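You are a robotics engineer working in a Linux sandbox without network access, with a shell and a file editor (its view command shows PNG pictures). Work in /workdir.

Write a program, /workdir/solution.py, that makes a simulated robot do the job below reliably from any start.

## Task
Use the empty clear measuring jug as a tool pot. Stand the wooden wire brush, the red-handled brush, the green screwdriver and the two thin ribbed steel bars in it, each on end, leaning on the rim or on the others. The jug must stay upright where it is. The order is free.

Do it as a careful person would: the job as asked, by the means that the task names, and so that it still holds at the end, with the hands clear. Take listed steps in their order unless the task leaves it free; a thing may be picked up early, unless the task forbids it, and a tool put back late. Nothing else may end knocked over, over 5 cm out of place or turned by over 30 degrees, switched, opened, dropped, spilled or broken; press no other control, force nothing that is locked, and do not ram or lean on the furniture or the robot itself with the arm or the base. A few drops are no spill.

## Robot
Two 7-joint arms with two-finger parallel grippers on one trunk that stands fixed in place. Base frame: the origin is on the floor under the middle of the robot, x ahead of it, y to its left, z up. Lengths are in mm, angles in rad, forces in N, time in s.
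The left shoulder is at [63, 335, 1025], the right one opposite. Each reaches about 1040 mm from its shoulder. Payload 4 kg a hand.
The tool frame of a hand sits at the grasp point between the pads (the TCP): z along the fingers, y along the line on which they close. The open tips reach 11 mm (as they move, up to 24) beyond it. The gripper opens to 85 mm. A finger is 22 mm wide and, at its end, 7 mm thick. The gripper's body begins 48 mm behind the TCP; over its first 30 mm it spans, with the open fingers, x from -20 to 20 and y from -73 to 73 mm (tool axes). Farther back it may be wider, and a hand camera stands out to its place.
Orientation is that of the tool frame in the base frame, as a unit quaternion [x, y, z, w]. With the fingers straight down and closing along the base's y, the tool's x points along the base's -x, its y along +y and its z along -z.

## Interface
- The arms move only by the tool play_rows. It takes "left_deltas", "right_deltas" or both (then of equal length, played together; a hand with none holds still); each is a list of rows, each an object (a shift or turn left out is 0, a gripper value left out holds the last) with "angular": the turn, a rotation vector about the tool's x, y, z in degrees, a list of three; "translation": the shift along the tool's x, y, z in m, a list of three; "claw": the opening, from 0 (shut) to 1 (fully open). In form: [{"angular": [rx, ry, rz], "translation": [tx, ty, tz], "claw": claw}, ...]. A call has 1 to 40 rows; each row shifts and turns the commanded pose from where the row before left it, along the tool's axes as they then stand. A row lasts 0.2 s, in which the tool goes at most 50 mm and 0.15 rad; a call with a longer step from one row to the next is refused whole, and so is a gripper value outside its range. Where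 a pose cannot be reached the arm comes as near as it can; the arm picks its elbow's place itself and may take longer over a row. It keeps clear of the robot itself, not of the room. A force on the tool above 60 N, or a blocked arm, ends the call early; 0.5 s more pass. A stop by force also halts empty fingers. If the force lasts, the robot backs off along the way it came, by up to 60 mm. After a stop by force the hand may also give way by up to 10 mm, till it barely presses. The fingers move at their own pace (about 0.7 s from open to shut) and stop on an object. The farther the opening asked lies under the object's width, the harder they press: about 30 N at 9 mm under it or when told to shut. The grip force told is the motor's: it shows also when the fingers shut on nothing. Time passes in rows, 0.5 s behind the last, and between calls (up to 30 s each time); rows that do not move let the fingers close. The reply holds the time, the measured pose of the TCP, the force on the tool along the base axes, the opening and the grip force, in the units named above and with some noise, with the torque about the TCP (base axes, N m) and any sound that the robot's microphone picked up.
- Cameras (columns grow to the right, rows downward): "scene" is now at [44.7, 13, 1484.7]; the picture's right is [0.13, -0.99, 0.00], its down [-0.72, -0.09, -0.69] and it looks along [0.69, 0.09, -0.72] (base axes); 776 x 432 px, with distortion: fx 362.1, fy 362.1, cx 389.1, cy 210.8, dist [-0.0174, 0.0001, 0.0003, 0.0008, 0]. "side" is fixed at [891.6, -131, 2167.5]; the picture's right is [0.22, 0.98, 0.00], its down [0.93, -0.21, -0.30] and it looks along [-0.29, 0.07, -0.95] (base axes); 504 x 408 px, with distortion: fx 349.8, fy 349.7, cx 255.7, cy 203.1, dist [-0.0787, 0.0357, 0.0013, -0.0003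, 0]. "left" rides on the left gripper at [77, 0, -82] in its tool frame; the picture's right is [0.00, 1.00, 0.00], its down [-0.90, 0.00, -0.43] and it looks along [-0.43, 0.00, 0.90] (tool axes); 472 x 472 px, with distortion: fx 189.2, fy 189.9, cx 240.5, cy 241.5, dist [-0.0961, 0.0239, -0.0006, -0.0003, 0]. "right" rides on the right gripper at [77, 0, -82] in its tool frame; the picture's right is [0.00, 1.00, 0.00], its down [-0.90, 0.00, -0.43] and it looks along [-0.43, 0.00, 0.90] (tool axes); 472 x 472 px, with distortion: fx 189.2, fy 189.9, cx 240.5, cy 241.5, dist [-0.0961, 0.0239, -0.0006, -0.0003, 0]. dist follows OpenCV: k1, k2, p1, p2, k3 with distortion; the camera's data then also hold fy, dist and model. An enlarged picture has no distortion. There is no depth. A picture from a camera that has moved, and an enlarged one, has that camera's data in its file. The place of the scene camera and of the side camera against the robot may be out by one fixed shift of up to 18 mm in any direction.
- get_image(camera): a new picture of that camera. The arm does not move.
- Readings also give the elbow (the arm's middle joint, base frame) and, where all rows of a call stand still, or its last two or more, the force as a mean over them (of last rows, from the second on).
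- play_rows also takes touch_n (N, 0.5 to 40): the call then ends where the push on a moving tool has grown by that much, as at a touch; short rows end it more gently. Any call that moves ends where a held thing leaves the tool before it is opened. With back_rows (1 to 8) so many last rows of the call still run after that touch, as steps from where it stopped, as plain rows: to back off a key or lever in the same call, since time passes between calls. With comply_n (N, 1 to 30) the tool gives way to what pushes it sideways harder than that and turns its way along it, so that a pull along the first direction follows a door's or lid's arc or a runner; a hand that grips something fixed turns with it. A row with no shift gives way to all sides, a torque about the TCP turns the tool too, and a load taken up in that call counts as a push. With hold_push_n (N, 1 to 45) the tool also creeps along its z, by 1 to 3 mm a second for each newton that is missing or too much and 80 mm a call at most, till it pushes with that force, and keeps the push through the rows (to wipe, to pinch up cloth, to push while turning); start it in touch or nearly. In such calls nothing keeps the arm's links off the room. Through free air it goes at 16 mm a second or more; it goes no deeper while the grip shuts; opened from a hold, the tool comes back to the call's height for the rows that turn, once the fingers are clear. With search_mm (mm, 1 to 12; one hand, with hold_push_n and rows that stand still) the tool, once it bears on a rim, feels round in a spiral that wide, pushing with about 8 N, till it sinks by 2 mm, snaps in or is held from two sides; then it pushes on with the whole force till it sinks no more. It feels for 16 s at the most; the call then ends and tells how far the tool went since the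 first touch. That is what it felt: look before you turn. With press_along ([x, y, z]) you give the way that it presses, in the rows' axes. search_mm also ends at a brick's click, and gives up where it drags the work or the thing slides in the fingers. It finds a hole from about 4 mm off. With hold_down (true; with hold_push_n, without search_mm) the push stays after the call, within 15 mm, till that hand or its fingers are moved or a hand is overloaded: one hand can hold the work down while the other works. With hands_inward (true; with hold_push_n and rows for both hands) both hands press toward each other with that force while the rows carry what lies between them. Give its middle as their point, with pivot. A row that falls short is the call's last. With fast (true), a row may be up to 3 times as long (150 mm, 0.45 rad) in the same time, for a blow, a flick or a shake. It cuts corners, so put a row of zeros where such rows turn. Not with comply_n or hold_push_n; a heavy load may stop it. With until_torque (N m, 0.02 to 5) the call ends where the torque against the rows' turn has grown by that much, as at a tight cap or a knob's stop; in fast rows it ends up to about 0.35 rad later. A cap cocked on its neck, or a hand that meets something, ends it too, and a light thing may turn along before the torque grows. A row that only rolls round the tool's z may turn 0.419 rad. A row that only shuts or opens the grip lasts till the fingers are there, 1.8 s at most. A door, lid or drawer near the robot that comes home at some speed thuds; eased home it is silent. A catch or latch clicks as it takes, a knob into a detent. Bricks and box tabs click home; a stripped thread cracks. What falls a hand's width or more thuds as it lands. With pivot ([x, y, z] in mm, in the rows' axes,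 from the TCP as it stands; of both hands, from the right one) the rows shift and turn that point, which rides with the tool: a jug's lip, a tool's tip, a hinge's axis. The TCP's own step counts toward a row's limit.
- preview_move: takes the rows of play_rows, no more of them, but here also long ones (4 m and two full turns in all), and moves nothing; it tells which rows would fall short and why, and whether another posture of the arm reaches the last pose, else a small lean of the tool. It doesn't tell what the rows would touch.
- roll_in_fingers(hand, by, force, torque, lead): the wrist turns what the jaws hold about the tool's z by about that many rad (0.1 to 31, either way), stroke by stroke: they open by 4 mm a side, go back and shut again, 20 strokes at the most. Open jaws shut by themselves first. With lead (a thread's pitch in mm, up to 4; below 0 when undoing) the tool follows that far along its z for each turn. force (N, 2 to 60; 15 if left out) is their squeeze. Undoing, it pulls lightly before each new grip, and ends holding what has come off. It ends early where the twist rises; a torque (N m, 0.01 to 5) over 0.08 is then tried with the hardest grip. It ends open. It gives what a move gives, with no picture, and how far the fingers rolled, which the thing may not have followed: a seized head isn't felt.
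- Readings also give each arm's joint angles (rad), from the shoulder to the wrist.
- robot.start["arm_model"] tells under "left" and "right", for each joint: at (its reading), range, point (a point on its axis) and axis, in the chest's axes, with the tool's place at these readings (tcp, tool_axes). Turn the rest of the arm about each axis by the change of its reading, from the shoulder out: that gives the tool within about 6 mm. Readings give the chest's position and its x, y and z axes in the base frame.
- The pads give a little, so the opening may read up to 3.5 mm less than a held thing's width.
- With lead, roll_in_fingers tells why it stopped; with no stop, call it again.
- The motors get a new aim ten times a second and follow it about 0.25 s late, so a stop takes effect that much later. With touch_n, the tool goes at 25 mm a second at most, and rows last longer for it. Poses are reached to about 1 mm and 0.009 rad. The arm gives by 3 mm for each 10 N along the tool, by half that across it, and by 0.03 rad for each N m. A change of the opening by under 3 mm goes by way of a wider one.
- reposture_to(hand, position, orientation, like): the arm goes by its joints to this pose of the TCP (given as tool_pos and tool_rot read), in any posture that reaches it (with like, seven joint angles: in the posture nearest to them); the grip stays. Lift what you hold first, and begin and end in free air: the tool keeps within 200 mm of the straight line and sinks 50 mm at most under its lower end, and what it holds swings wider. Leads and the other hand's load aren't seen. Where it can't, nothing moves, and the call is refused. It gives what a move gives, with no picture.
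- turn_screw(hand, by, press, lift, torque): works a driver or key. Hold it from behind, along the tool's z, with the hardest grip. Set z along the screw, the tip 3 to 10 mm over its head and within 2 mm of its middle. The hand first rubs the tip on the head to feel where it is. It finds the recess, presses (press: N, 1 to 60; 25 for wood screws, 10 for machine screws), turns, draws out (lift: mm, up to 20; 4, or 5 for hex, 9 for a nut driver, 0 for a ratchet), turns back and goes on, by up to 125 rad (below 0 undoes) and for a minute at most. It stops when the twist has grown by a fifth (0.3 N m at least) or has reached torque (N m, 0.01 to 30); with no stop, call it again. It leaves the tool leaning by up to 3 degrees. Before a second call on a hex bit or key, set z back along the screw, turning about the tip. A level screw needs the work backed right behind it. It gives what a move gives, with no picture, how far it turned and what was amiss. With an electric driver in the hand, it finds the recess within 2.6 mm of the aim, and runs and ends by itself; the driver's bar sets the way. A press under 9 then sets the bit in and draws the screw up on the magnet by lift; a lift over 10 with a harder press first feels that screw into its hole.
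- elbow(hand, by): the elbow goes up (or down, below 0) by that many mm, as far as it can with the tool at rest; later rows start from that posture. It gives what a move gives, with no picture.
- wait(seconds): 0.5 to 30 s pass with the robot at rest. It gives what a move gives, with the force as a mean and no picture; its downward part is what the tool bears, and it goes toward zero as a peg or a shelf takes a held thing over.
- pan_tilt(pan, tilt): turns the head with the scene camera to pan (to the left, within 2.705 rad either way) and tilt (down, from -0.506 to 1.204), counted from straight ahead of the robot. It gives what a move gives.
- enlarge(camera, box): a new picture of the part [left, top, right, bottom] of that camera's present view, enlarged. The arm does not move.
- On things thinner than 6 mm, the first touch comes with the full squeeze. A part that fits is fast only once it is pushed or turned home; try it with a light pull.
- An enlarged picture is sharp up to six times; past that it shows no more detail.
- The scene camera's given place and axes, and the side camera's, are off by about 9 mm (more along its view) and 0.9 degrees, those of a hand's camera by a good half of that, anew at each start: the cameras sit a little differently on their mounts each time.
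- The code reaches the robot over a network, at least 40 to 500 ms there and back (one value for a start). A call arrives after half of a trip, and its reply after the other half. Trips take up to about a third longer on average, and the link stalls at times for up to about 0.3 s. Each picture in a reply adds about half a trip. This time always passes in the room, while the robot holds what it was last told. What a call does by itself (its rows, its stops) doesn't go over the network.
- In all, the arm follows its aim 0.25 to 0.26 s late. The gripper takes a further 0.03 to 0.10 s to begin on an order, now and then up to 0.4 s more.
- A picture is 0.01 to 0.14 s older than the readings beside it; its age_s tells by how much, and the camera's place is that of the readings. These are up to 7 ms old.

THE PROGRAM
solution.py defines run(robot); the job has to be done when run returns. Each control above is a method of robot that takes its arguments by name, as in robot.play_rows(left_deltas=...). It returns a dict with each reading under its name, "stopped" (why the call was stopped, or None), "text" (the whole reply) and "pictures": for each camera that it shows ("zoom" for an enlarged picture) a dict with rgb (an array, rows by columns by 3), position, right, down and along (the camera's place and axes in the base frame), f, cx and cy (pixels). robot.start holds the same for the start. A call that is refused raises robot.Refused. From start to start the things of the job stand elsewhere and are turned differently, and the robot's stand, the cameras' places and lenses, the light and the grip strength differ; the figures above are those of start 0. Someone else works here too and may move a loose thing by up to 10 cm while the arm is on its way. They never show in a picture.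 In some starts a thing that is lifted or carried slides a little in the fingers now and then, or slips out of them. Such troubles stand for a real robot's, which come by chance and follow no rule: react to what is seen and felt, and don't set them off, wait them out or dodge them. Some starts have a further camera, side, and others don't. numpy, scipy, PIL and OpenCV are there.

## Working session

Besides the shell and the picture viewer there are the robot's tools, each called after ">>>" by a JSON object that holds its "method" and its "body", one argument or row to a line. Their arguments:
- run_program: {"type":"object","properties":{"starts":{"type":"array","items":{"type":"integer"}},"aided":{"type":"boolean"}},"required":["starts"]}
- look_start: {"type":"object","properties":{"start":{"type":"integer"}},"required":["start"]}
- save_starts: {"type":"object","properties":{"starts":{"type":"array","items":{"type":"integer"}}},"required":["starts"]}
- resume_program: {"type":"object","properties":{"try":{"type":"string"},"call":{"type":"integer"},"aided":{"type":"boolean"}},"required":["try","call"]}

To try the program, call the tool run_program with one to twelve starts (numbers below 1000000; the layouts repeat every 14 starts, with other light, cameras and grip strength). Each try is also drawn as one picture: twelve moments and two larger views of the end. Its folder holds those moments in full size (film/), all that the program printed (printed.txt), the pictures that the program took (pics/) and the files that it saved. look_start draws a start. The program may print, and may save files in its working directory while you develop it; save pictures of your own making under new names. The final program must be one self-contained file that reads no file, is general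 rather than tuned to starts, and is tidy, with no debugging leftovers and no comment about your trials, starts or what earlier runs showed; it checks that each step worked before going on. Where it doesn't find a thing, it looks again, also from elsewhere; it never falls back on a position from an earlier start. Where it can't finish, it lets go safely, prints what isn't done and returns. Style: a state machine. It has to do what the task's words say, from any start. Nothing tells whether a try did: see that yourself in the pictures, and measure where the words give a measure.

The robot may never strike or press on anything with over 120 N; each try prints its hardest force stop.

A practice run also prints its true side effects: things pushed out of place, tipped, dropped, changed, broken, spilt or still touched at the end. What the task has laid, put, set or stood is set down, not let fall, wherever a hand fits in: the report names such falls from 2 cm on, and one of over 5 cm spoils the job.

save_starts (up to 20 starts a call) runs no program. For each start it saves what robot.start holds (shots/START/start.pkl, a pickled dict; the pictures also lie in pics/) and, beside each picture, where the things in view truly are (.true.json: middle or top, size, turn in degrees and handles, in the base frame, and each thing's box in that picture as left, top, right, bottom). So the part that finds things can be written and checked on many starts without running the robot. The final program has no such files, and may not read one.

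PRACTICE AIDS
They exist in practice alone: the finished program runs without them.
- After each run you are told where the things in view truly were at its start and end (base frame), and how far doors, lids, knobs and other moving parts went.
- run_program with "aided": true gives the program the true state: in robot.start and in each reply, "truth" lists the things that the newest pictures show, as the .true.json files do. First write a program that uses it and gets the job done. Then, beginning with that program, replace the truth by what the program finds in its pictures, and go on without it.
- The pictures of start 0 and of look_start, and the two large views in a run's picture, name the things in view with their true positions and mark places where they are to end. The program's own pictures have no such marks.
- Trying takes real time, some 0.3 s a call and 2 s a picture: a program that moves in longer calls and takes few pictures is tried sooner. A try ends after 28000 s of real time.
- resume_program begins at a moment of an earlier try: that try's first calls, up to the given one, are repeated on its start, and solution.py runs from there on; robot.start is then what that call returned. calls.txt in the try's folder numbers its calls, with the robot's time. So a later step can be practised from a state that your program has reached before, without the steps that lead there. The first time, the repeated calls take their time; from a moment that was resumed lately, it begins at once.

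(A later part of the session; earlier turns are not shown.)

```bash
        """A close picture of these points, or of this box, with the robot's own arms blanked out."""
        box = [round(edge) for edge in (self.frame_around(camera, points) if box is None else box)]
        view = View(camera, self.robot.enlarge(camera=camera, box=box)["pictures"]["zoom"], self.mounts[camera])
        view.read_colours(level, self.bench_colours.get(camera))
        for hand in HANDS:
            centres, radii = self.balls(hand)
            view.hide(centres, radii + 1)
        return view

E
cat > src/70_job.py <<'E'

# ---------------------------------------------------------------- the job

class State(Enum):
    SURVEY = auto()
    CHOOSE = auto()
    REACH = auto()
    GRIP = auto()
    CARRY = auto()
    LOWER = auto()
    RELEASE = auto()
    LAY_DOWN = auto()
    INSPECT = auto()
    SEARCH = auto()
    RECOVER = auto()
    FINISH = auto()


def box_around(middle, reach, top):
    return middle + np.array(list(itertools.product((-reach, reach), (-reach, reach), (0, top))))


class Job:
    """The state machine: each state is the method of its name and returns the next state."""
    TOUR = (((530, 110), -10, 65), ((660, 330), -60, 48), ((560, 500), 20, 68))
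    MAX_STEPS, MAX_ATTEMPTS = 220, 9

    def __init__(self, robot):
        self.body = Body(robot)
        self.level, self.bench, self.jug = 900.0, None, None
        self.tools = [Tool(kind) for kind in (SCREWDRIVER, RED_BRUSH, WIRE_BRUSH, BAR, BAR)]
        self.hand = self.tool = self.grasp = self.postures = self.stand = None
        self.direct, self.failed_grasps = True, []
        self.surveys = self.searches = self.lowerings = self.setbacks = 0

    def run(self):
        state = State.SURVEY
        for _ in range(self.MAX_STEPS):
            if state is State.FINISH:
                break
            state = self.step(state)
        self.finish()

    def step(self, state):
        try:
            return getattr(self, state.name.lower())()
        except Dropped:
            print(f"The {self.tool.kind.name} slipped out of the fingers.")
            self.body.loads[self.hand], self.tool.place = None, None
        except Blocked as reason:
            print(f"A move was cut short: {reason}")
            self.setbacks += 1
        return State.RECOVER if self.setbacks < 12 else State.FINISH

    # ------------------------------------------------------------ moving about

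    @property
    def hold(self):
        return self.body.loads[self.hand] if self.hand else None

    def room(self, hand, without=None):
        tools = [tool for tool in self.tools if tool.place in ("bench", "jug") and tool is not without]
        return Room(self.level, self.bench, self.jug, tools, self.body.outline("left" if hand == "right" else "right"))

    def travel(self, hand, p, R, postures=None):
        """Takes the hand, with what it holds, to a pose by a way that is clear."""
        body, room, arm = self.body, self.room(hand), self.body.arms[hand]
        hold, now, (start, frame) = body.loads[hand], body.joints(hand), body.pose(hand)
        balls = np.vstack([hand_balls(body.opening(hand))] + ([hold.balls()] if hold else []))
        postures = postures or arm.postures([(p, R)], now)
        if not postures:
            raise Blocked("the pose is out of reach")
        if np.abs(postures[0] - now).max() < 0.6 and min(abs(now[5]), abs(postures[0][5])) > 0.35:
            shares = np.linspace(0, 1, 14)[:, None]
            frames = frame @ turn(shares * Rotation.from_matrix(frame.T @ R).as_rotvec())
            gaps = room.gaps(place_points(balls[:, :3], start + shares * (p - start), frames), balls[:, 3]).min(1)
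            if gaps.min() > min(15, gaps[0] - 1, gaps[-1] - 1):
                body.slide(hand, p, R)
                return
        route = plan_route(arm, room, now, postures[:2], balls,
                           hold and hold.foot + hold.axis * hold.tool.kind.balance)
        if route is None:
            raise Blocked("there is no clear way")
        body.follow(hand, route, p, R)

    def travel_to_any(self, hand, poses, gap):
        """Goes to the first of these poses that is clear and within reach; tells whether there was one."""
        balls, room = hand_balls(self.body.opening(hand)), self.room(hand)
        for p, R in poses:
            if room.gaps(place_points(balls[:, :3], p, R), balls[:, 3]).min() < gap:
                continue
            here, frame = self.body.pose(hand)
            if np.linalg.norm(here - p) < 25 and np.abs(frame - R).max() < 0.1:
                return True
            postures = self.body.arms[hand].postures([(p, R)], self.body.joints(hand))
            if postures:
                self.travel(hand, p, R, postures)
                return True
        return False

    def stand_by(self, hand):
        """Puts the hand to its own side of the jug, where its camera watches the jug."""
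        side = HANDS[hand]
        self.travel_to_any(hand, [(self.jug.base + heading(np.radians(side * bearing)) * away + UP * height,
                                   hand_frame(side * (bearing - 180), 18))
                                  for height in (250, 310) for away in (310, 260) for bearing in (105, 120, 135)], 35)

    # ------------------------------------------------------------ looking

    def look_over_bench(self):
        return [self.body.look("scene", self.level, box_around(np.array([750, y, self.level]), 230, 100))
                for y in (400, 0, -400)]

    def tour(self, shift):
        """Pictures of the whole bench from both hands and from the head."""
        views = []
        for hand, side in HANDS.items():
            for (x, y), bearing, pitch in self.TOUR:
                poses = [(np.array([x + shift, side * y, self.level + 300 + lift]), hand_frame(side * bearing, pitch - lift / 6))
                         for lift in (0, 50, 100)]
                if self.travel_to_any(hand, poses, 25):
                    width = self.body.lenses[hand]["rgb"].shape[1]
                    views.append(self.body.look(hand, self.level, box=width * np.array([0.16, 0.02, 0.84, 0.7])))
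        return views + self.look_over_bench()

    def look_at_jug(self):
        points = box_around(self.jug.base, 115, 280)
        if self.hold:
            points = np.vstack([points, place_points(self.hold.balls()[:, :3], *self.body.pose(self.hand)) + UP * 25])
        return [self.body.look(camera, self.level, points) for camera in self.body.lenses]

    def update_jug(self, views):
        """Follows the jug, and what stands in it, if it has been moved; tells whether it was seen."""
        base, value = fit_jug(views, self.level, self.jug.base, 130)
        shift = base - self.jug.base
        if value < (0.4 if np.linalg.norm(shift) < 15 else 0.7):
            return False
        if np.linalg.norm(shift) > 2.5:
            self.jug.base = base
            for tool in self.tools:
                if tool.place == "jug":
                    tool.foot = tool.foot + shift
        if np.linalg.norm(shift) > 15:
            self.jug.handle = find_handle(self.jug, views)
        return True

    def update_tools(self, views, places):
        """Checks the tools thought to be at these places, then searches the views for the missing ones."""
        def record(tool, place, pose):
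            if place != tool.place:
                tool.face = -UP if place == "bench" else pose[1] * (1, 1, 0)
            tool.place, (tool.foot, tool.axis) = place, pose
            blank(tool)

        def blank(tool):
            centres, radii = tool.balls(4)
            for view in views:
                view.hide(centres, radii + 2)

        for tool in self.tools:
            if tool.place in ("bench", "jug") and tool.place not in places:
                blank(tool)
        for tool in self.tools:
            if tool.place not in places or tool.place is None or sighting(tool.kind, tool.foot, tool.axis, views)[0] < 0.35:
                continue
            if tool.place == "jug":
                pose = fit_standing(tool, self.jug, views)
            else:
                pose = fit_lying(tool.kind, tool.foot, tool.axis, views, self.level)[:2]
                pose = pose if sighting(tool.kind, *pose, views)[1] > 0.6 else None
            if pose:
                record(tool, tool.place, pose)
            else:
                tool.place = None
        for tool in self.tools:
            if tool.place is None:
                pose = find_lying(tool.kind, views, self.level, self.bench.top)
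                if pose:
                    record(tool, "bench", pose)
                elif "jug" in places and (pose := fit_standing(tool, self.jug, views)):
                    record(tool, "jug", pose)

    def update_hold(self, views):
        p, R = self.body.pose(self.hand)
        self.body.loads[self.hand] = fit_held(self.hold, p, R, views)
        self.tool.foot, self.tool.axis, self.tool.face = p + R @ self.hold.foot, R @ self.hold.axis, R[:, 2]
        for view in views:
            view.hide(*self.tool.balls(4))

    # ------------------------------------------------------------ the states

    def survey(self):
        """Calibrates the cameras, finds the jug and the tools, and maps the rest."""
        self.surveys += 1
        views = self.tour(-40 * (self.surveys - 1))
        self.level = calibrate(views, self.body.mounts, self.level)
        base, value = fit_jug(views, self.level)
        if value < 1.2:
            return State.SURVEY if self.surveys < 3 else State.FINISH
        for camera in self.body.lenses:
            colours = [view.typical for view in views if view.camera == camera]
            self.body.bench_colours[camera] = np.median(colours, axis=0) if colours else None
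        self.jug, self.bench = Jug(base), Bench(views, self.level)
        self.jug.handle = find_handle(self.jug, views)
        self.update_tools(views, ["bench"])
        self.bench.map_clutter(views, self.jug, [tool for tool in self.tools if tool.place])
        return State.CHOOSE

    def best_grasp(self, tool, hands):
        """The best way to take a lying tool so that it can be stood up: (cost, hand, tool, grasp, postures)."""
        options = []
        ways = [tool, replace(tool, foot=tool.point(tool.kind.length), axis=-tool.axis)] if tool.kind is BAR else [tool]
        for hand, way in itertools.product(hands, ways):
            room, arm, now = self.room(hand, self.tool), self.body.arms[hand], self.body.joints(hand)
            found = usable_grasps(way, self.rated(way, standing_grasps(tool.kind)), arm, room, now)
            for cost, grasp, postures in itertools.islice(found, 3):
                stand = plan_stand(grasp.hold(way, *grasp.pose(way, self.level)[:2]), HANDS[hand], arm, room, now)
                if stand:
                    options.append((cost + stand[3] / 3 + 2 * (hand != hands[0]), hand, way, grasp, postures))
        return min(options, key=lambda option: option[0], default=None)

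    def rated(self, tool, grasps):
        """Raises the cost of grasps at a spot where one has failed."""
        return [(cost + 4 * sum(np.linalg.norm(tool.point(grasp.s) - spot) < 7 for spot in self.failed_grasps), grasp)
                for cost, grasp in grasps]

    def choose(self):
        """Picks the next tool and how to take it: to stand it up at once, or to lay it better first."""
        left = [tool for tool in self.tools if tool.place != "jug" and tool.attempts < self.MAX_ATTEMPTS]
        if any(tool.place is None for tool in left) and self.searches < 3:
            return State.SEARCH
        for tool in (tool for tool in left if tool.place):
            self.tool, y = tool, tool.point(tool.kind.balance)[1]
            hands = sorted((hand for hand in HANDS if HANDS[hand] * y > -130), key=lambda hand: -HANDS[hand] * y)
            for hand in HANDS:
                if hand != hands[0]:
                    self.stand_by(hand)
            options = [option + (True,) for option in [self.best_grasp(tool, hands)] if option]
            for hand in hands:
                found = usable_grasps(tool, self.rated(tool, carrying_grasps(tool.kind)), self.body.arms[hand],
                                      self.room(hand, tool), self.body.joints(hand))
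                options += [(cost + 9 + 3 * tool.attempts, hand, tool, grasp, postures, False)
                            for cost, grasp, postures in itertools.islice(found, 1)]
            if options:
                _, self.hand, way, self.grasp, self.postures, self.direct = min(options, key=lambda option: option[0])
                tool.foot, tool.axis = way.foot, way.axis
                tool.attempts += 1
                return State.REACH
        return State.FINISH

    def reach(self):
        """Goes over the tool and looks whether it still lies there."""
        body, hand, tool = self.body, self.hand, self.tool
        self.stand_by("left" if hand == "right" else "right")
        p, R, _ = self.grasp.pose(tool, self.level)
        body.set_fingers(hand, self.grasp.opening(tool))
        self.travel(hand, p + UP * HOVER, R, self.postures)
        ends = tool.point(np.array([0, tool.kind.length]))
        around = np.vstack([box_around(end, 110, 0) for end in ends])
        self.update_tools([body.look(camera, self.level, around) for camera in (hand, "scene")], ["bench"])
        if tool.place != "bench" or np.abs(tool.point(np.array([0, tool.kind.length])) - ends).max() > 15:
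            print(f"The {tool.kind.name} isn't where it was.")
            return State.CHOOSE
        return State.GRIP

    def grip(self):
        """Feels down to the bench beside the tool, shuts the fingers on it and lifts it."""
        body, hand, tool, grasp = self.body, self.hand, self.tool, self.grasp
        p, R, _ = grasp.pose(tool, self.level)
        height = lowest_tip(p, R, grasp.opening(tool)) - self.level
        body.slide(hand, p + UP * HOVER, R)
        touched = body.slide(hand, p + UP * 8, R, step=4, touch=4)
        touched = touched or body.slide(hand, p - UP * (height + 6) * (height < 9), R, step=1.2, touch=2.5)
        felt = body.pose(hand)[0][2] - (p[2] - height)
        good = not touched or felt < 6
        if good:
            body.slide(hand, p + UP * felt * touched, R)
            view = body.look(hand, self.level, np.vstack([box_around(tool.point(s), 30, 0) for s in (0, tool.kind.length)]))
            pose = fit_lying(tool.kind, tool.foot, tool.axis, [view], self.level, reach=4)[:2]
            share, agreement = sighting(tool.kind, *pose, [view])
            good = share < 0.1 or agreement > 0.5 and np.linalg.norm(pose[0] + pose[1] * grasp.s - tool.point(grasp.s)) < 9
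        if good:
            body.set_fingers(hand, 0)
            good = max(2, 0.6 * grasp.width(tool) - 2) < body.opening(hand) < grasp.width(tool) + 14
            if not good:
                body.set_fingers(hand, grasp.opening(tool))
        if good:
            hold = grasp.hold(tool, *body.pose(hand))
            body.loads[hand] = replace(hold, opening=body.opening(hand), axis=unit(hold.axis * (1, 0, 1)),
                                       foot=hold.foot * (1, 0, 1))
            tool.place, self.lowerings = "hand", 0
        else:
            print(f"The {tool.kind.name} couldn't be gripped there.")
            self.failed_grasps.append(tool.point(grasp.s))
        body.slide(hand, p + UP * HOVER, R, step=10)
        if not good:
            return State.SEARCH
        return State.CARRY if self.direct else State.LAY_DOWN

    def plan_stand(self, like=None):
        hand = self.hand
        self.stand = plan_stand(self.hold, HANDS[hand], self.body.arms[hand], self.room(hand), self.body.joints(hand), like)
        return self.stand

    def carry(self):
        """Holds the tool upright beside the jug, looks at both, and brings its foot over the chosen spot."""
        body, hand = self.body, self.hand
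        if not self.plan_stand():
            return State.LAY_DOWN
        p, R = self.stand[:2]
        balls, room = np.vstack([hand_balls(self.hold.opening), self.hold.balls()]), self.room(hand)
        for away, lift in ((110, 25), (150, 25), (150, 70), (60, 70), (0, 0)):
            beside = p + UP * (ENTRY + lift) + away * unit(heading(HANDS[hand] * np.pi / 2) - R[:, 2] * (1, 1, 0))
            postures = body.arms[hand].postures([(beside, R)], self.stand[2][0])
            if postures and room.gaps(place_points(balls[:, :3], beside, R), balls[:, 3]).min() > 30:
                break
        self.travel(hand, beside, R, postures[:1])
        views = self.look_at_jug()
        self.update_hold(views)
        self.update_jug(views)
        if not self.plan_stand(like=R):
            return State.LAY_DOWN
        p, R, postures, _ = self.stand
        self.travel(hand, p + UP * ENTRY, R, postures)
        return State.LOWER

    def lower(self):
        """Checks the aim, then lowers the tool till its foot is felt on the jug's floor."""
        body, hand = self.body, self.hand
        p, R = self.stand[:2]
        self.lowerings += 1
        aimed = p + R @ np.column_stack([self.hold.foot, self.hold.foot + 140 * self.hold.axis]).T[0] - self.jug.base
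        before = self.hold
        views = self.look_at_jug()
        self.update_hold(views)
        self.update_jug(views)
        if np.linalg.norm(p + R @ self.hold.foot - self.jug.base - aimed) > 4 or before.axis @ self.hold.axis < 0.9994:
            if not self.plan_stand(like=R):
                return State.LAY_DOWN
            p, R, postures, _ = self.stand
            self.travel(hand, p + UP * ENTRY, R, postures)
        body.slide(hand, p + UP * ENTRY, R)
        touched = body.slide(hand, p + UP * 15, R, step=3, touch=3) or body.slide(hand, p - UP * 12, R, step=1.2, touch=2.5)
        self.update_hold(self.look_at_jug())
        foot = self.tool.foot - self.jug.base
        if foot[2] < self.jug.FLOOR + (12 if touched else 5) and np.hypot(*foot[:2]) < 48:
            return State.RELEASE
        print(f"The {self.tool.kind.name} didn't reach the jug's floor.")
        body.slide(hand, p + UP * ENTRY, R, step=8)
        return State.CARRY if self.lowerings < 4 else State.LAY_DOWN

    def release(self):
        """Lets the tool lean on the rim and draws the open hand back."""
        body, hand, opening = self.body, self.hand, release_opening(self.hold)
        body.loads[hand], self.tool.place, self.searches = None, "jug", 0
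        body.set_fingers(hand, opening)
        p, R = body.pose(hand)
        body.slide(hand, p - 70 * R[:, 2], step=7)
        return State.INSPECT

    def lay_down(self):
        """Lays the held tool on a free patch of the bench from which it can be taken better."""
        body, hand, tool = self.body, self.hand, self.tool
        arm, room = body.arms[hand], self.room(hand)
        around = box_around(body.pose(hand)[0] - UP * 180, 230, 260)
        self.update_hold([body.look(camera, self.level, around) for camera in (hand, "scene")])

        def regrasp(laid):
            ways = [laid, replace(laid, foot=laid.point(BAR.length), axis=-laid.axis)] if laid.kind is BAR else [laid]
            return min(next(usable_grasps(way, standing_grasps(way.kind), arm, room, body.joints(hand)), [30])[0]
                       for way in ways)

        plan = plan_laying(self.hold, arm, room, body.joints(hand), regrasp)
        if plan is None:
            raise Blocked("there is no free place for the tool")
        p, R, postures = plan
        self.travel(hand, p + UP * HOVER, R, postures)
        if not body.slide(hand, p + UP * 10, R, step=4, touch=5):
            body.slide(hand, p - UP * 25, R, step=1.5, touch=4)
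        self.let_go()
        return State.CHOOSE

    def let_go(self):
        """Opens the fingers on the bench and rises."""
        body, hand, hold = self.body, self.hand, self.hold
        p, R = body.pose(hand)
        body.loads[hand] = None
        self.tool.place, self.tool.foot, self.tool.axis, self.tool.face = "bench", p + R @ hold.foot, R @ hold.axis, -UP
        body.set_fingers(hand, hold.opening + 18)
        body.slide(hand, p + UP * HOVER, step=10)

    def inspect(self):
        """With both hands clear, looks how the jug and the tools in it stand."""
        for hand in HANDS:
            self.stand_by(hand)
        views = self.look_at_jug()
        self.update_jug(views)
        self.update_tools(views, ["jug"])
        return State.CHOOSE

    def search(self):
        """Looks for everything again: first from where the hands stand by, then from all round."""
        self.searches += 1
        if self.searches == 1:
            for hand in HANDS:
                self.stand_by(hand)
            views = self.look_over_bench() + [self.body.look(hand, self.level, box_around(self.jug.base, 400, 0))
                                              for hand in HANDS]
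        else:
            views = self.tour(60 * (self.searches % 2))
        self.update_jug(views)
        self.update_tools(views, ["jug", "bench"])
        return State.CHOOSE

    def recover(self):
        """After a slip or a blocked move: gets the hand clear and starts afresh."""
        if self.bench is None:
            return State.SURVEY if self.surveys < 3 else State.FINISH
        if self.hand:
            p = self.body.pose(self.hand)[0]
            self.body.slide(self.hand, p + UP * np.clip(self.level + 330 - p[2], 0, 80), step=4, touch=6)
        if self.hold:
            return State.LAY_DOWN
        self.searches = 0
        return State.SEARCH

    def finish(self):
        """Sets down anything still held, takes the hands clear and tells what isn't done."""
        try:
            if self.hold:
                self.body.slide(self.hand, self.body.pose(self.hand)[0] * (1, 1, 0) + UP * self.level, step=3, touch=4)
                self.let_go()
            for hand in HANDS if self.jug else ():
                self.stand_by(hand)
        except (Blocked, Dropped):
            print("A hand couldn't be taken clear.")
        left = [tool.kind.name for tool in self.tools if tool.place != "jug"]
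        if self.jug is None:
            print("Not done: the jug wasn't found.")
        else:
            print(f"Not done: not seen in the jug: {', '.join(left)}." if left else "All five tools stand in the jug.")


def run(robot):
    Job(robot).run()
E
cat > dbg.py <<'E'
"""Development wrapper: records every call, logs beliefs against the truth, draws overlays."""
import sys,os,time,pickle,traceback
os.environ.setdefault('OMP_NUM_THREADS','1')
import sol
from sol import *
np.set_printoptions(precision=1,suppress=True,linewidth=200)
NAMES={'wire brush':WIRE_BRUSH,'grease brush':RED_BRUSH,'cross screwdriver':SCREWDRIVER,'ribbed cross bar':BAR}
class Rec:
    def __init__(s,robot,log):
        s._r,s.start,s.Refused,s.log,s.n,s.truth,s.t=robot,robot.start,robot.Refused,log,0,{},0
        s.f=open('rec.pkl','wb'); pickle.dump(robot.start,s.f)
    def __getattr__(s,name):
        def f(**k):
            s.n+=1
            try: r=getattr(s._r,name)(**k)
            except s.Refused as e:
                pickle.dump((name,k,str(e)),s.f); s.log(f'   {s.n} {name} REFUSED {e}'); raise
            pickle.dump((name,k,r),s.f); s.f.flush()
            if r.get('truth'): s.truth=[t for t in r['truth'] if t['name'] in NAMES or 'jug' in t['name']] or s.truth
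            h=k.get('hand') or next((h for h in HANDS if h+'_deltas' in k),None)
            if h:
                s.t=r['time']
                extra=[x for x in r if 'reach' in x or 'sound' in x or 'short' in x]
                s.log(f"   {s.n} {name[:4]}{len(k.get(h+'_deltas',[])) or ''} t{r['time']} {h[0]} p{np.array(r[h+'_tool_pos'])} F{np.linalg.norm(r[h+'_contact_force']):.1f} w{r[h+'_width']} q{np.array(r[h+'_joint angles'])}"+(f" dq{np.abs(np.array(r[h+'_joint angles'])-k['like']).max():.2f}" if 'like' in k else '')+(' STOP '+r['stopped'][:70] if r['stopped'] else '')+''.join(f' [{x}: {r[x]}]' for x in extra))
            return r
        return f
class Dbg(Job):
    def __init__(s,robot,draw=True):
        s.out=open('log.txt','w'); s.rec=Rec(robot,s.log) if not isinstance(robot,Replay) else robot; s.draw=draw; s.views=[]
        sol.print=lambda *a:(s.log('!! '+' '.join(map(str,a))),print(*a))
        super().__init__(s.rec)
        look=s.body.look
        def look2(*a,**k):
            v=look(*a,**k); v.n=s.rec.n; v.clean={k:x.copy() for k,x in v.looks.items()}; s.views.append(v); return v
        s.body.look=look2
    def log(s,x): s.out.write(x+'\n'); s.out.flush()
    def describe(s,t):
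        if t.foot is None: return f'{t.kind.name[:5]}:None'
        c=t.point(t.kind.length/2); o=f'{t.kind.name[:5]}:{t.place}'
        if t.place in('jug','hand'): o+=f' foot{t.foot-s.jug.base} {np.degrees(np.arccos(t.axis[2])):.0f}@{np.degrees(np.arctan2(t.axis[1],t.axis[0])):.0f}'
        else: o+=f' c{c} yaw{np.degrees(np.arctan2(t.axis[1],t.axis[0])):.0f}'
        T=[x for x in s.rec.truth if NAMES.get(x['name']) is t.kind]
        if T:
            x=min(T,key=lambda x:np.linalg.norm(c-x['centre'])); o+=f" err{c-x['centre']} z{x['foot_top_z']}"
        return o
    def wrap(s,name,views,f,which):
        fresh=[]
        for v in views:
            w=View.__new__(View); w.__dict__.update(v.__dict__); w.looks=v.clean; fresh.append(w)
        r=f()
        for t in which():
            sh,ag=sighting(t.kind,t.foot,t.axis,fresh) if t.foot is not None else (0,0)
            if sh>.2 or t.place is None: s.log(f'  {name} {s.describe(t)} seen{sh:.2f}/{ag:.2f}')
        if s.draw:
            for v in views:
                im=v.rgb[...,::-1].copy(); im[np.isnan(v.clean['red'])]//=2
                for t in s.tools:
                    if t.foot is not None:
                        for p in v.project(t.point(np.linspace(0,t.kind.length,9))):
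                            if np.abs(p).max()<3000: cv2.circle(im,tuple(p.round().astype(int)),2,{'jug':(255,255,0),'hand':(255,0,255),'bench':(0,255,255),None:(0,0,255)}[t.place],-1)
                for h in(0,145):
                    for p in v.project(s.jug.base+UP*h+heading(np.arange(16)*np.pi/8)*s.jug.radius(h)):
                        if np.abs(p).max()<3000: cv2.circle(im,tuple(p.round().astype(int)),1,(0,255,0),-1)
                cv2.imwrite(f'ov_{v.n:03d}.jpg',im)
        return r
    def update_tools(s,views,places): return s.wrap('tools',views,lambda:Job.update_tools(s,views,places),lambda:[t for t in s.tools if t.place in places or t.place is None])
    def update_hold(s,views):
        h=s.hold; r=s.wrap('hold',views,lambda:Job.update_hold(s,views),lambda:[s.tool]); g=s.hold
        s.log(f'  hold s {-h.foot@h.axis:.0f}->{-g.foot@g.axis:.0f} slant {np.degrees(np.arccos(-h.axis[2])):.1f}->{np.degrees(np.arccos(-g.axis[2])):.1f} same={g is h}'); return r
    def update_jug(s,views):
        b,val=fit_jug(views,s.level,s.jug.base,130); old=s.jug.base; r=Job.update_jug(s,views)
        T=[x for x in s.rec.truth if 'jug' in x['name']]
        s.log(f'  jug {r} val{val:.2f} shift{(b-old)[:2]}'+(f" err{(s.jug.base-T[0]['centre']+15*heading(np.radians(T[0]['yaw'])))[:2]} yaw{T[0]['yaw']} z{T[0]['foot_top_z']}" if T else '')); return r
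    def plan_stand(s,like=None):
        r=Job.plan_stand(s,like)
        if r:
            p,R=r[:2]; a=R@s.hold.axis
            s.log(f'  stand c{r[3]:.1f} foot{(p+R@s.hold.foot-s.jug.base)[:2]} {np.degrees(np.arccos(a[2])):.0f}@{np.degrees(np.arctan2(a[1],a[0])):.0f} az{np.degrees(np.arctan2(R[1,2],R[0,2])):.0f} pit{-np.degrees(np.arcsin(R[2,2])):.0f} q{r[2][0]}')
        else: s.log('  stand NONE')
        return r
    def step(s,state):
        s.log(f'== {state.name} t{s.rec.t} cpu{time.process_time():.0f}'+(f' {s.hand} {s.tool.kind.name} {s.grasp} direct={s.direct}' if state is State.REACH else ''))
        s.views=[]
        return super().step(state)
class Replay:
    class Refused(Exception): pass
    def __init__(s,d):
        s.f=open(d+'/rec.pkl','rb'); s.start=pickle.load(s.f); s.n=0; s.truth={}; s.t=0
    def __getattr__(s,name):
        def f(**k):
            n,k0,r=pickle.load(s.f); s.n+=1
            if n!=name: raise EOFError(f'diverged at {s.n}: {name} vs {n}')
            if isinstance(r,str): raise s.Refused(r)
            if r.get('truth'): s.truth=[t for t in r['truth'] if t['name'] in NAMES or 'jug' in t['name']] or s.truth
            s.t=r.get('time',s.t)
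            return r
        return f
def run(robot):
    j=Dbg(robot)
    try: j.run()
    except Exception:
        j.log(traceback.format_exc()); print(traceback.format_exc()[-700:])
E
python build.py; python -c "import dbg"; cat > ../solution.py <<'E'
import sys; sys.path.insert(0,'/workdir/dev')
from dbg import run
E
df -h /workdir | tail -1; wc -l sol.py
```

```text
/dev/vda        252G  2.1G   80G   3% /
1492 sol.py
```

>>> {"method": "run_program", "body": {
  "starts": [1],
  "aided": true
}}

```text
start 1: the program ran to its end; ended at 2 s after 2 calls; force stops 0; side effects: none; picture: runs/009_start1/film.png
truly, at the start (base frame, mm): wire brush middle [657.0, -339.0, 920.0], turned -161.0 degrees; measuring jug middle [572.0, 6.0, 972.0], turned 140.0 degrees; grease brush middle [616.0, 473.0, 908.0], turned 102.0 degrees; cross screwdriver middle [810.0, 248.0, 915.0], turned 4.0 degrees; ribbed cross bar middle [697.0, -234.0, 904.0], turned 168.0 degrees; ribbed cross bar middle [656.0, -158.0, 904.0], turned 170.0 degrees
truly, at the end (base frame, mm): wire brush middle [657.0, -339.0, 920.0], turned -161.0 degrees; measuring jug middle [572.0, 6.0, 972.0], turned 140.0 degrees; grease brush middle [616.0, 473.0, 908.0], turned 102.0 degrees; cross screwdriver middle [810.0, 248.0, 915.0], turned 4.0 degrees; ribbed cross bar middle [697.0, -234.0, 904.0], turned 168.0 degrees; ribbed cross bar middle [656.0, -158.0, 904.0], turned 170.0 degrees
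y", line 1144, in travel_to_any
    self.travel(hand, p, R, postures)
    ~~~~~~~~~~~^^^^^^^^^^^^^^^^^^^^^^
  File "/workdir/dev/sol.py", line 1131, in travel
    body.follow(hand, route, p, R)
    ~~~~~~~~~~~^^^^^^^^^^^^^^^^^^^
  File "/workdir/dev/sol.py", line 1019, in follow
    if self.call(hand, self.robot.reposture_to, hand=hand, position=place.tolist(),
       ~~~~~~~~~^^^^^^^^^^^^^^^^^^^^^^^^^^^^^^^^^^^^^^^^^^^^^^^^^^^^^^^^^^^^^^^^^^^
                 orientation=Rotation.from_matrix(frame).as_quat().tolist(), like=q.tolist()):
                 ^^^^^^^^^^^^^^^^^^^^^^^^^^^^^^^^^^^^^^^^^^^^^^^^^^^^^^^^^^^^^^^^^^^^^^^^^^^^
TypeError: Body.call() got multiple values for argument 'hand'
```

```bash
cd /workdir/dev; wc -l src/*.py dbg.py; cat src/00_head.py src/10_view.py
```

```text
   63 src/00_head.py
  160 src/10_view.py
  182 src/20_tools.py
  113 src/30_jug.py
   60 src/35_bench.py
  120 src/40_arm.py
  234 src/50_plan.py
  115 src/60_body.py
  445 src/70_job.py
  102 dbg.py
 1594 total
"""Stand five tools on end in a clear measuring jug.

Lengths are in mm and angles in rad unless a name says degrees; places are in the base frame.
"""
import itertools
from dataclasses import dataclass, field, replace
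from enum import Enum, auto

import cv2
import numpy as np
from scipy import ndimage
from scipy.optimize import least_squares
from scipy.spatial.transform import Rotation

UP = np.array([0.0, 0.0, 1.0])
HANDS = {"left": 1, "right": -1}


# ---------------------------------------------------------------- geometry

def unit(v):
    v = np.asarray(v, float)
    return v / np.maximum(np.linalg.norm(v, axis=-1, keepdims=True), 1e-9)


def dot(a, b):
    return np.sum(a * b, axis=-1)


def heading(angle):
    """Level unit vectors."""
    angle = np.asarray(angle, float)
    return np.stack([np.cos(angle), np.sin(angle), np.zeros_like(angle)], -1)


def turn(rotvec):
    return Rotation.from_rotvec(rotvec).as_matrix()


def blur(image, sigma):
    return cv2.GaussianBlur(image.astype(np.float32), (0, 0), sigma)


def ramp(x, low, high):
    """0 at low and 1 at high, whichever is the greater."""
    return np.clip((x - low) / (high - low), 0, 1)


def disc(radius):
    return cv2.getStructuringElement(cv2.MORPH_ELLIPSE, (2 * int(radius) + 1,) * 2)


def refine(score, start, spread, rounds=8, count=120):
    """Climbs a score that takes many rows of parameters at once; returns the best row and its score."""
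    rng = np.random.default_rng(0)
    best, spread = np.array(start, float), np.array(spread, float)
    for _ in range(rounds):
        rows = best + spread * rng.normal(size=(count, len(best))) * rng.uniform(0.2, 1, (count, 1))
        rows[0] = best
        values = score(rows)
        best, spread = rows[values.argmax()], spread * 0.72
    return best, values.max()


# ---------------------------------------------------------------- pictures

class Grid:
    """The map of the work area: rows run along x and columns along y."""
    STEP = 2.0
    LOW, HIGH = np.array([380.0, -820.0]), np.array([1200.0, 820.0])
    XY = np.stack(np.meshgrid(np.arange(LOW[0], HIGH[0], STEP), np.arange(LOW[1], HIGH[1], STEP),
                              indexing="ij"), -1)

    @classmethod
    def plane(cls, z, stride=1):
        xy = cls.XY[::stride, ::stride]
        return np.dstack([xy, np.full(xy.shape[:2], z)])

    @classmethod
    def at(cls, image, points):
        cell = np.rint((points[..., :2] - cls.LOW) / cls.STEP).astype(int)
        return image[np.clip(cell[..., 0], 0, image.shape[0] - 1), np.clip(cell[..., 1], 0, image.shape[1] - 1)]


class View:
    """An enlarged, hence undistorted, picture and the camera that took it."""

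    def __init__(self, camera, picture, mount):
        self.camera, self.rgb = camera, np.asarray(picture["rgb"])
        self.f, self.centre = picture["f"], np.array([picture["cx"], picture["cy"]])
        self.told = np.array(picture["position"], float), unit([picture[k] for k in ("right", "down", "along")])
        self.remount(mount)

    def remount(self, mount):
        """Corrects the told pose by a shift and a turn in the camera's own axes."""
        position, axes = self.told
        self.position, self.axes = position + mount[:3] @ axes, turn(mount[3:]).T @ axes

    def project(self, points):
        d = (points - self.position) @ self.axes.T
        return self.centre + self.f * d[..., :2] / np.maximum(d[..., 2:], 1)

    def rays(self, pixels):
        return np.concatenate([(pixels - self.centre) / self.f, np.ones_like(pixels[..., :1])], -1) @ self.axes

    def ground(self, pixels, z):
        """Where the rays through these pixels meet the level z."""
        rays = self.rays(pixels)
        return self.position + rays * (z - self.position[2]) / np.minimum(rays[..., 2:], -1e-3)

    def pixels(self):
        rows, columns = self.rgb.shape[:2]
        return np.dstack(np.meshgrid(np.arange(columns), np.arange(rows))).astype(float)

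    def sample(self, image, points, outside=0.0):
        """The image's values at these points of the room."""
        uv = self.project(points).astype(np.float32).reshape(-1, 2)
        padded = np.resize(uv, (-(-len(uv) // 1024), 1024, 2))
        values = cv2.remap(image, padded, None, cv2.INTER_LINEAR, borderValue=outside)
        return values.reshape(-1, *image.shape[2:])[:len(uv)].reshape(points.shape[:-1] + image.shape[2:])

    def read_colours(self, level, typical=None):
        """Measures every pixel's colour and brightness against those of the bare bench near it."""
        logs = np.log(blur(self.rgb, 0.6) + 6)
        colour = np.dstack([logs[..., 0] - logs[..., 1], logs[..., 1] - logs[..., 2], logs.mean(2)])
        spot = self.ground(self.pixels(), level)[..., :2]
        within = np.all((spot > Grid.LOW) & (spot < Grid.HIGH), -1)
        if typical is None:
            warm = (colour[..., 0] > 0.02) & (colour[..., 0] + colour[..., 1] > 0.22) & (colour[..., 2] > 3.7)
            typical = np.median(colour[within & warm] if np.sum(within & warm) > 500 else colour[within], axis=0)
        wood = within & np.all(np.abs(colour - typical) < (0.08, 0.09, 0.7), -1)
        for sigma, limits in ((14, (0.05, 0.06, 0.3)), (10, (0.035, 0.04, 0.25)), (10, (0.06, 0.08, 0.35))):
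            sums = cv2.resize(np.dstack([colour * wood[..., None], wood]).astype(np.float32), None,
                              fx=0.25, fy=0.25, interpolation=cv2.INTER_AREA)
            sums = blur(sums, sigma) + 0.02 * blur(sums, 3 * sigma) + 1e-3 * np.append(typical, 1)
            bench = cv2.resize((sums[..., :3] / sums[..., 3:]).astype(np.float32), wood.shape[::-1])
            wood = within & np.all(np.abs(colour - bench) < limits, -1)
        self.typical, self.bare = typical, wood.astype(np.float32)
        redder, yellower, self.light = np.moveaxis(colour - bench, 2, 0).copy()
        warmer, lit = redder + yellower, ramp(colour[..., 2], 2.6, 3.1)
        hazy = cv2.erode(((warmer > -0.2) & (warmer < 0.09) & (np.abs(self.light) < 0.5) & within).astype(np.uint8), disc(1))
        self.looks = {
            "red": ramp(redder, 0.2, 0.45) * ramp(yellower, 0.2, 0.05) * lit,
            "green": ramp(redder, -0.25, -0.42) * ramp(yellower, -0.22, -0.1) * lit,
            "amber": ramp(warmer, 0.04, 0.17) * ramp(warmer, 0.8, 0.55) * ramp(self.light, -1.2, -0.9),
            "steel": np.maximum(np.clip(-warmer, -0.1, 0.45) * lit / 0.3 - np.minimum(self.light, 0.2) / 0.6, 0),
            "haze": np.where(hazy, -blur(warmer, 0.7), np.float32(np.nan)),
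            "print": ramp(cv2.morphologyEx(redder - yellower, cv2.MORPH_TOPHAT, disc(3)), 0.04, 0.12) * ramp(self.light, -0.8, -0.5),
        }

    def cover(self, centres, radii):
        """The pixels that these balls cover."""
        rays, toward = unit(self.rays(self.pixels()[::2, ::2])).astype(np.float32), centres - self.position
        distance = np.linalg.norm(toward, axis=1)
        mask = np.zeros(rays.shape[:2], np.uint8)
        for way, sine in zip(unit(toward)[distance > radii], (radii / distance)[distance > radii]):
            mask |= rays @ way.astype(np.float32) > np.sqrt(1 - sine ** 2)
        return cv2.resize(mask, self.rgb.shape[1::-1], interpolation=cv2.INTER_NEAREST) > 0

    def hide(self, centres, radii):
        """Marks what these balls cover as not seen."""
        covered = self.cover(centres, radii)
        for image in self.looks.values():
            image[covered] = np.nan


def match_grain(a, b, grain, level, reach):
    """Pixel pairs that show the same patch of bare bench in two views."""
    half, pairs = 20, []
    (image_a, bare_a), (image_b, bare_b) = grain[a], grain[b]
    both = cv2.blur(bare_a * bare_b, (2 * half, 2 * half))
    edge = half + reach
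    for i, j in itertools.product(range(edge, both.shape[0] - edge, 20), range(edge, both.shape[1] - edge, 20)):
        if both[i, j] < 0.7:
            continue
        fit = cv2.matchTemplate(image_b[i - edge:i + edge, j - edge:j + edge],
                                image_a[i - half:i + half, j - half:j + half], cv2.TM_CCOEFF_NORMED)
        r, c = np.unravel_index(fit.argmax(), fit.shape)
        if fit[r, c] > 0.55 and 0 < r < 2 * reach and 0 < c < 2 * reach:
            peak = [(v[2] - v[0]) / (4 * v[1] - 2 * v[0] - 2 * v[2] + 1e-6)
                    for v in (fit[r - 1:r + 2, c], fit[r, c - 1:c + 2])]
            here = np.append(Grid.XY[i, j], level)
            there = here + Grid.STEP * np.array([r - reach + peak[0], c - reach + peak[1], 0])
            pairs.append([a.project(here), b.project(there)])
    return np.array(pairs)


def calibrate(views, mounts, level):
    """Finds the cameras' mounting errors and the bench's height from the grain that the views share."""
    cameras = list(mounts)
    sigma = np.concatenate([[10, 10, 12] + [0.014] * 3 if c == "scene" else [3.5] * 3 + [0.008] * 3
                            for c in cameras] + [[30]])
    x, nominal = np.zeros(len(sigma)), level

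    def apply(x):
        values = x * sigma
        mounts.update(zip(cameras, values[:-1].reshape(-1, 6)))
        for view in views:
            view.remount(mounts[view.camera])
        return nominal + values[-1]

    def misfit(x):
        z = apply(x)
        gaps = np.vstack([(a.ground(p[:, 0], z) - b.ground(p[:, 1], z))[:, :2] for a, b, p in matches])
        size = np.linalg.norm(gaps, axis=1, keepdims=True) / tolerance + 1e-9
        return np.append(0.5 * gaps / tolerance * np.sqrt(np.log1p(size ** 2)) / size, x)

    for reach, tolerances in ((18, (8, 3, 1)), (4, (0.7,))):
        grain = {}
        for view in views:
            light, bare = np.moveaxis(view.sample(np.dstack([view.light, view.bare]), Grid.plane(level)), 2, 0)
            bare = cv2.erode((bare > 0.5).astype(np.float32), disc(1))
            fine, coarse = (blur(light * bare, s) / (blur(bare, s) + 1e-3) for s in (0.8, 4))
            grain[view] = np.clip(fine - coarse, -0.08, 0.08) * bare, bare
        matches = [(a, b, match_grain(a, b, grain, level, reach)) for a, b in itertools.combinations(views, 2)]
        matches = [m for m in matches if len(m[2])]
        if not matches:
            break
        for tolerance in tolerances:
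            x = least_squares(misfit, x, max_nfev=15).x
        level = apply(x)
    return level
```

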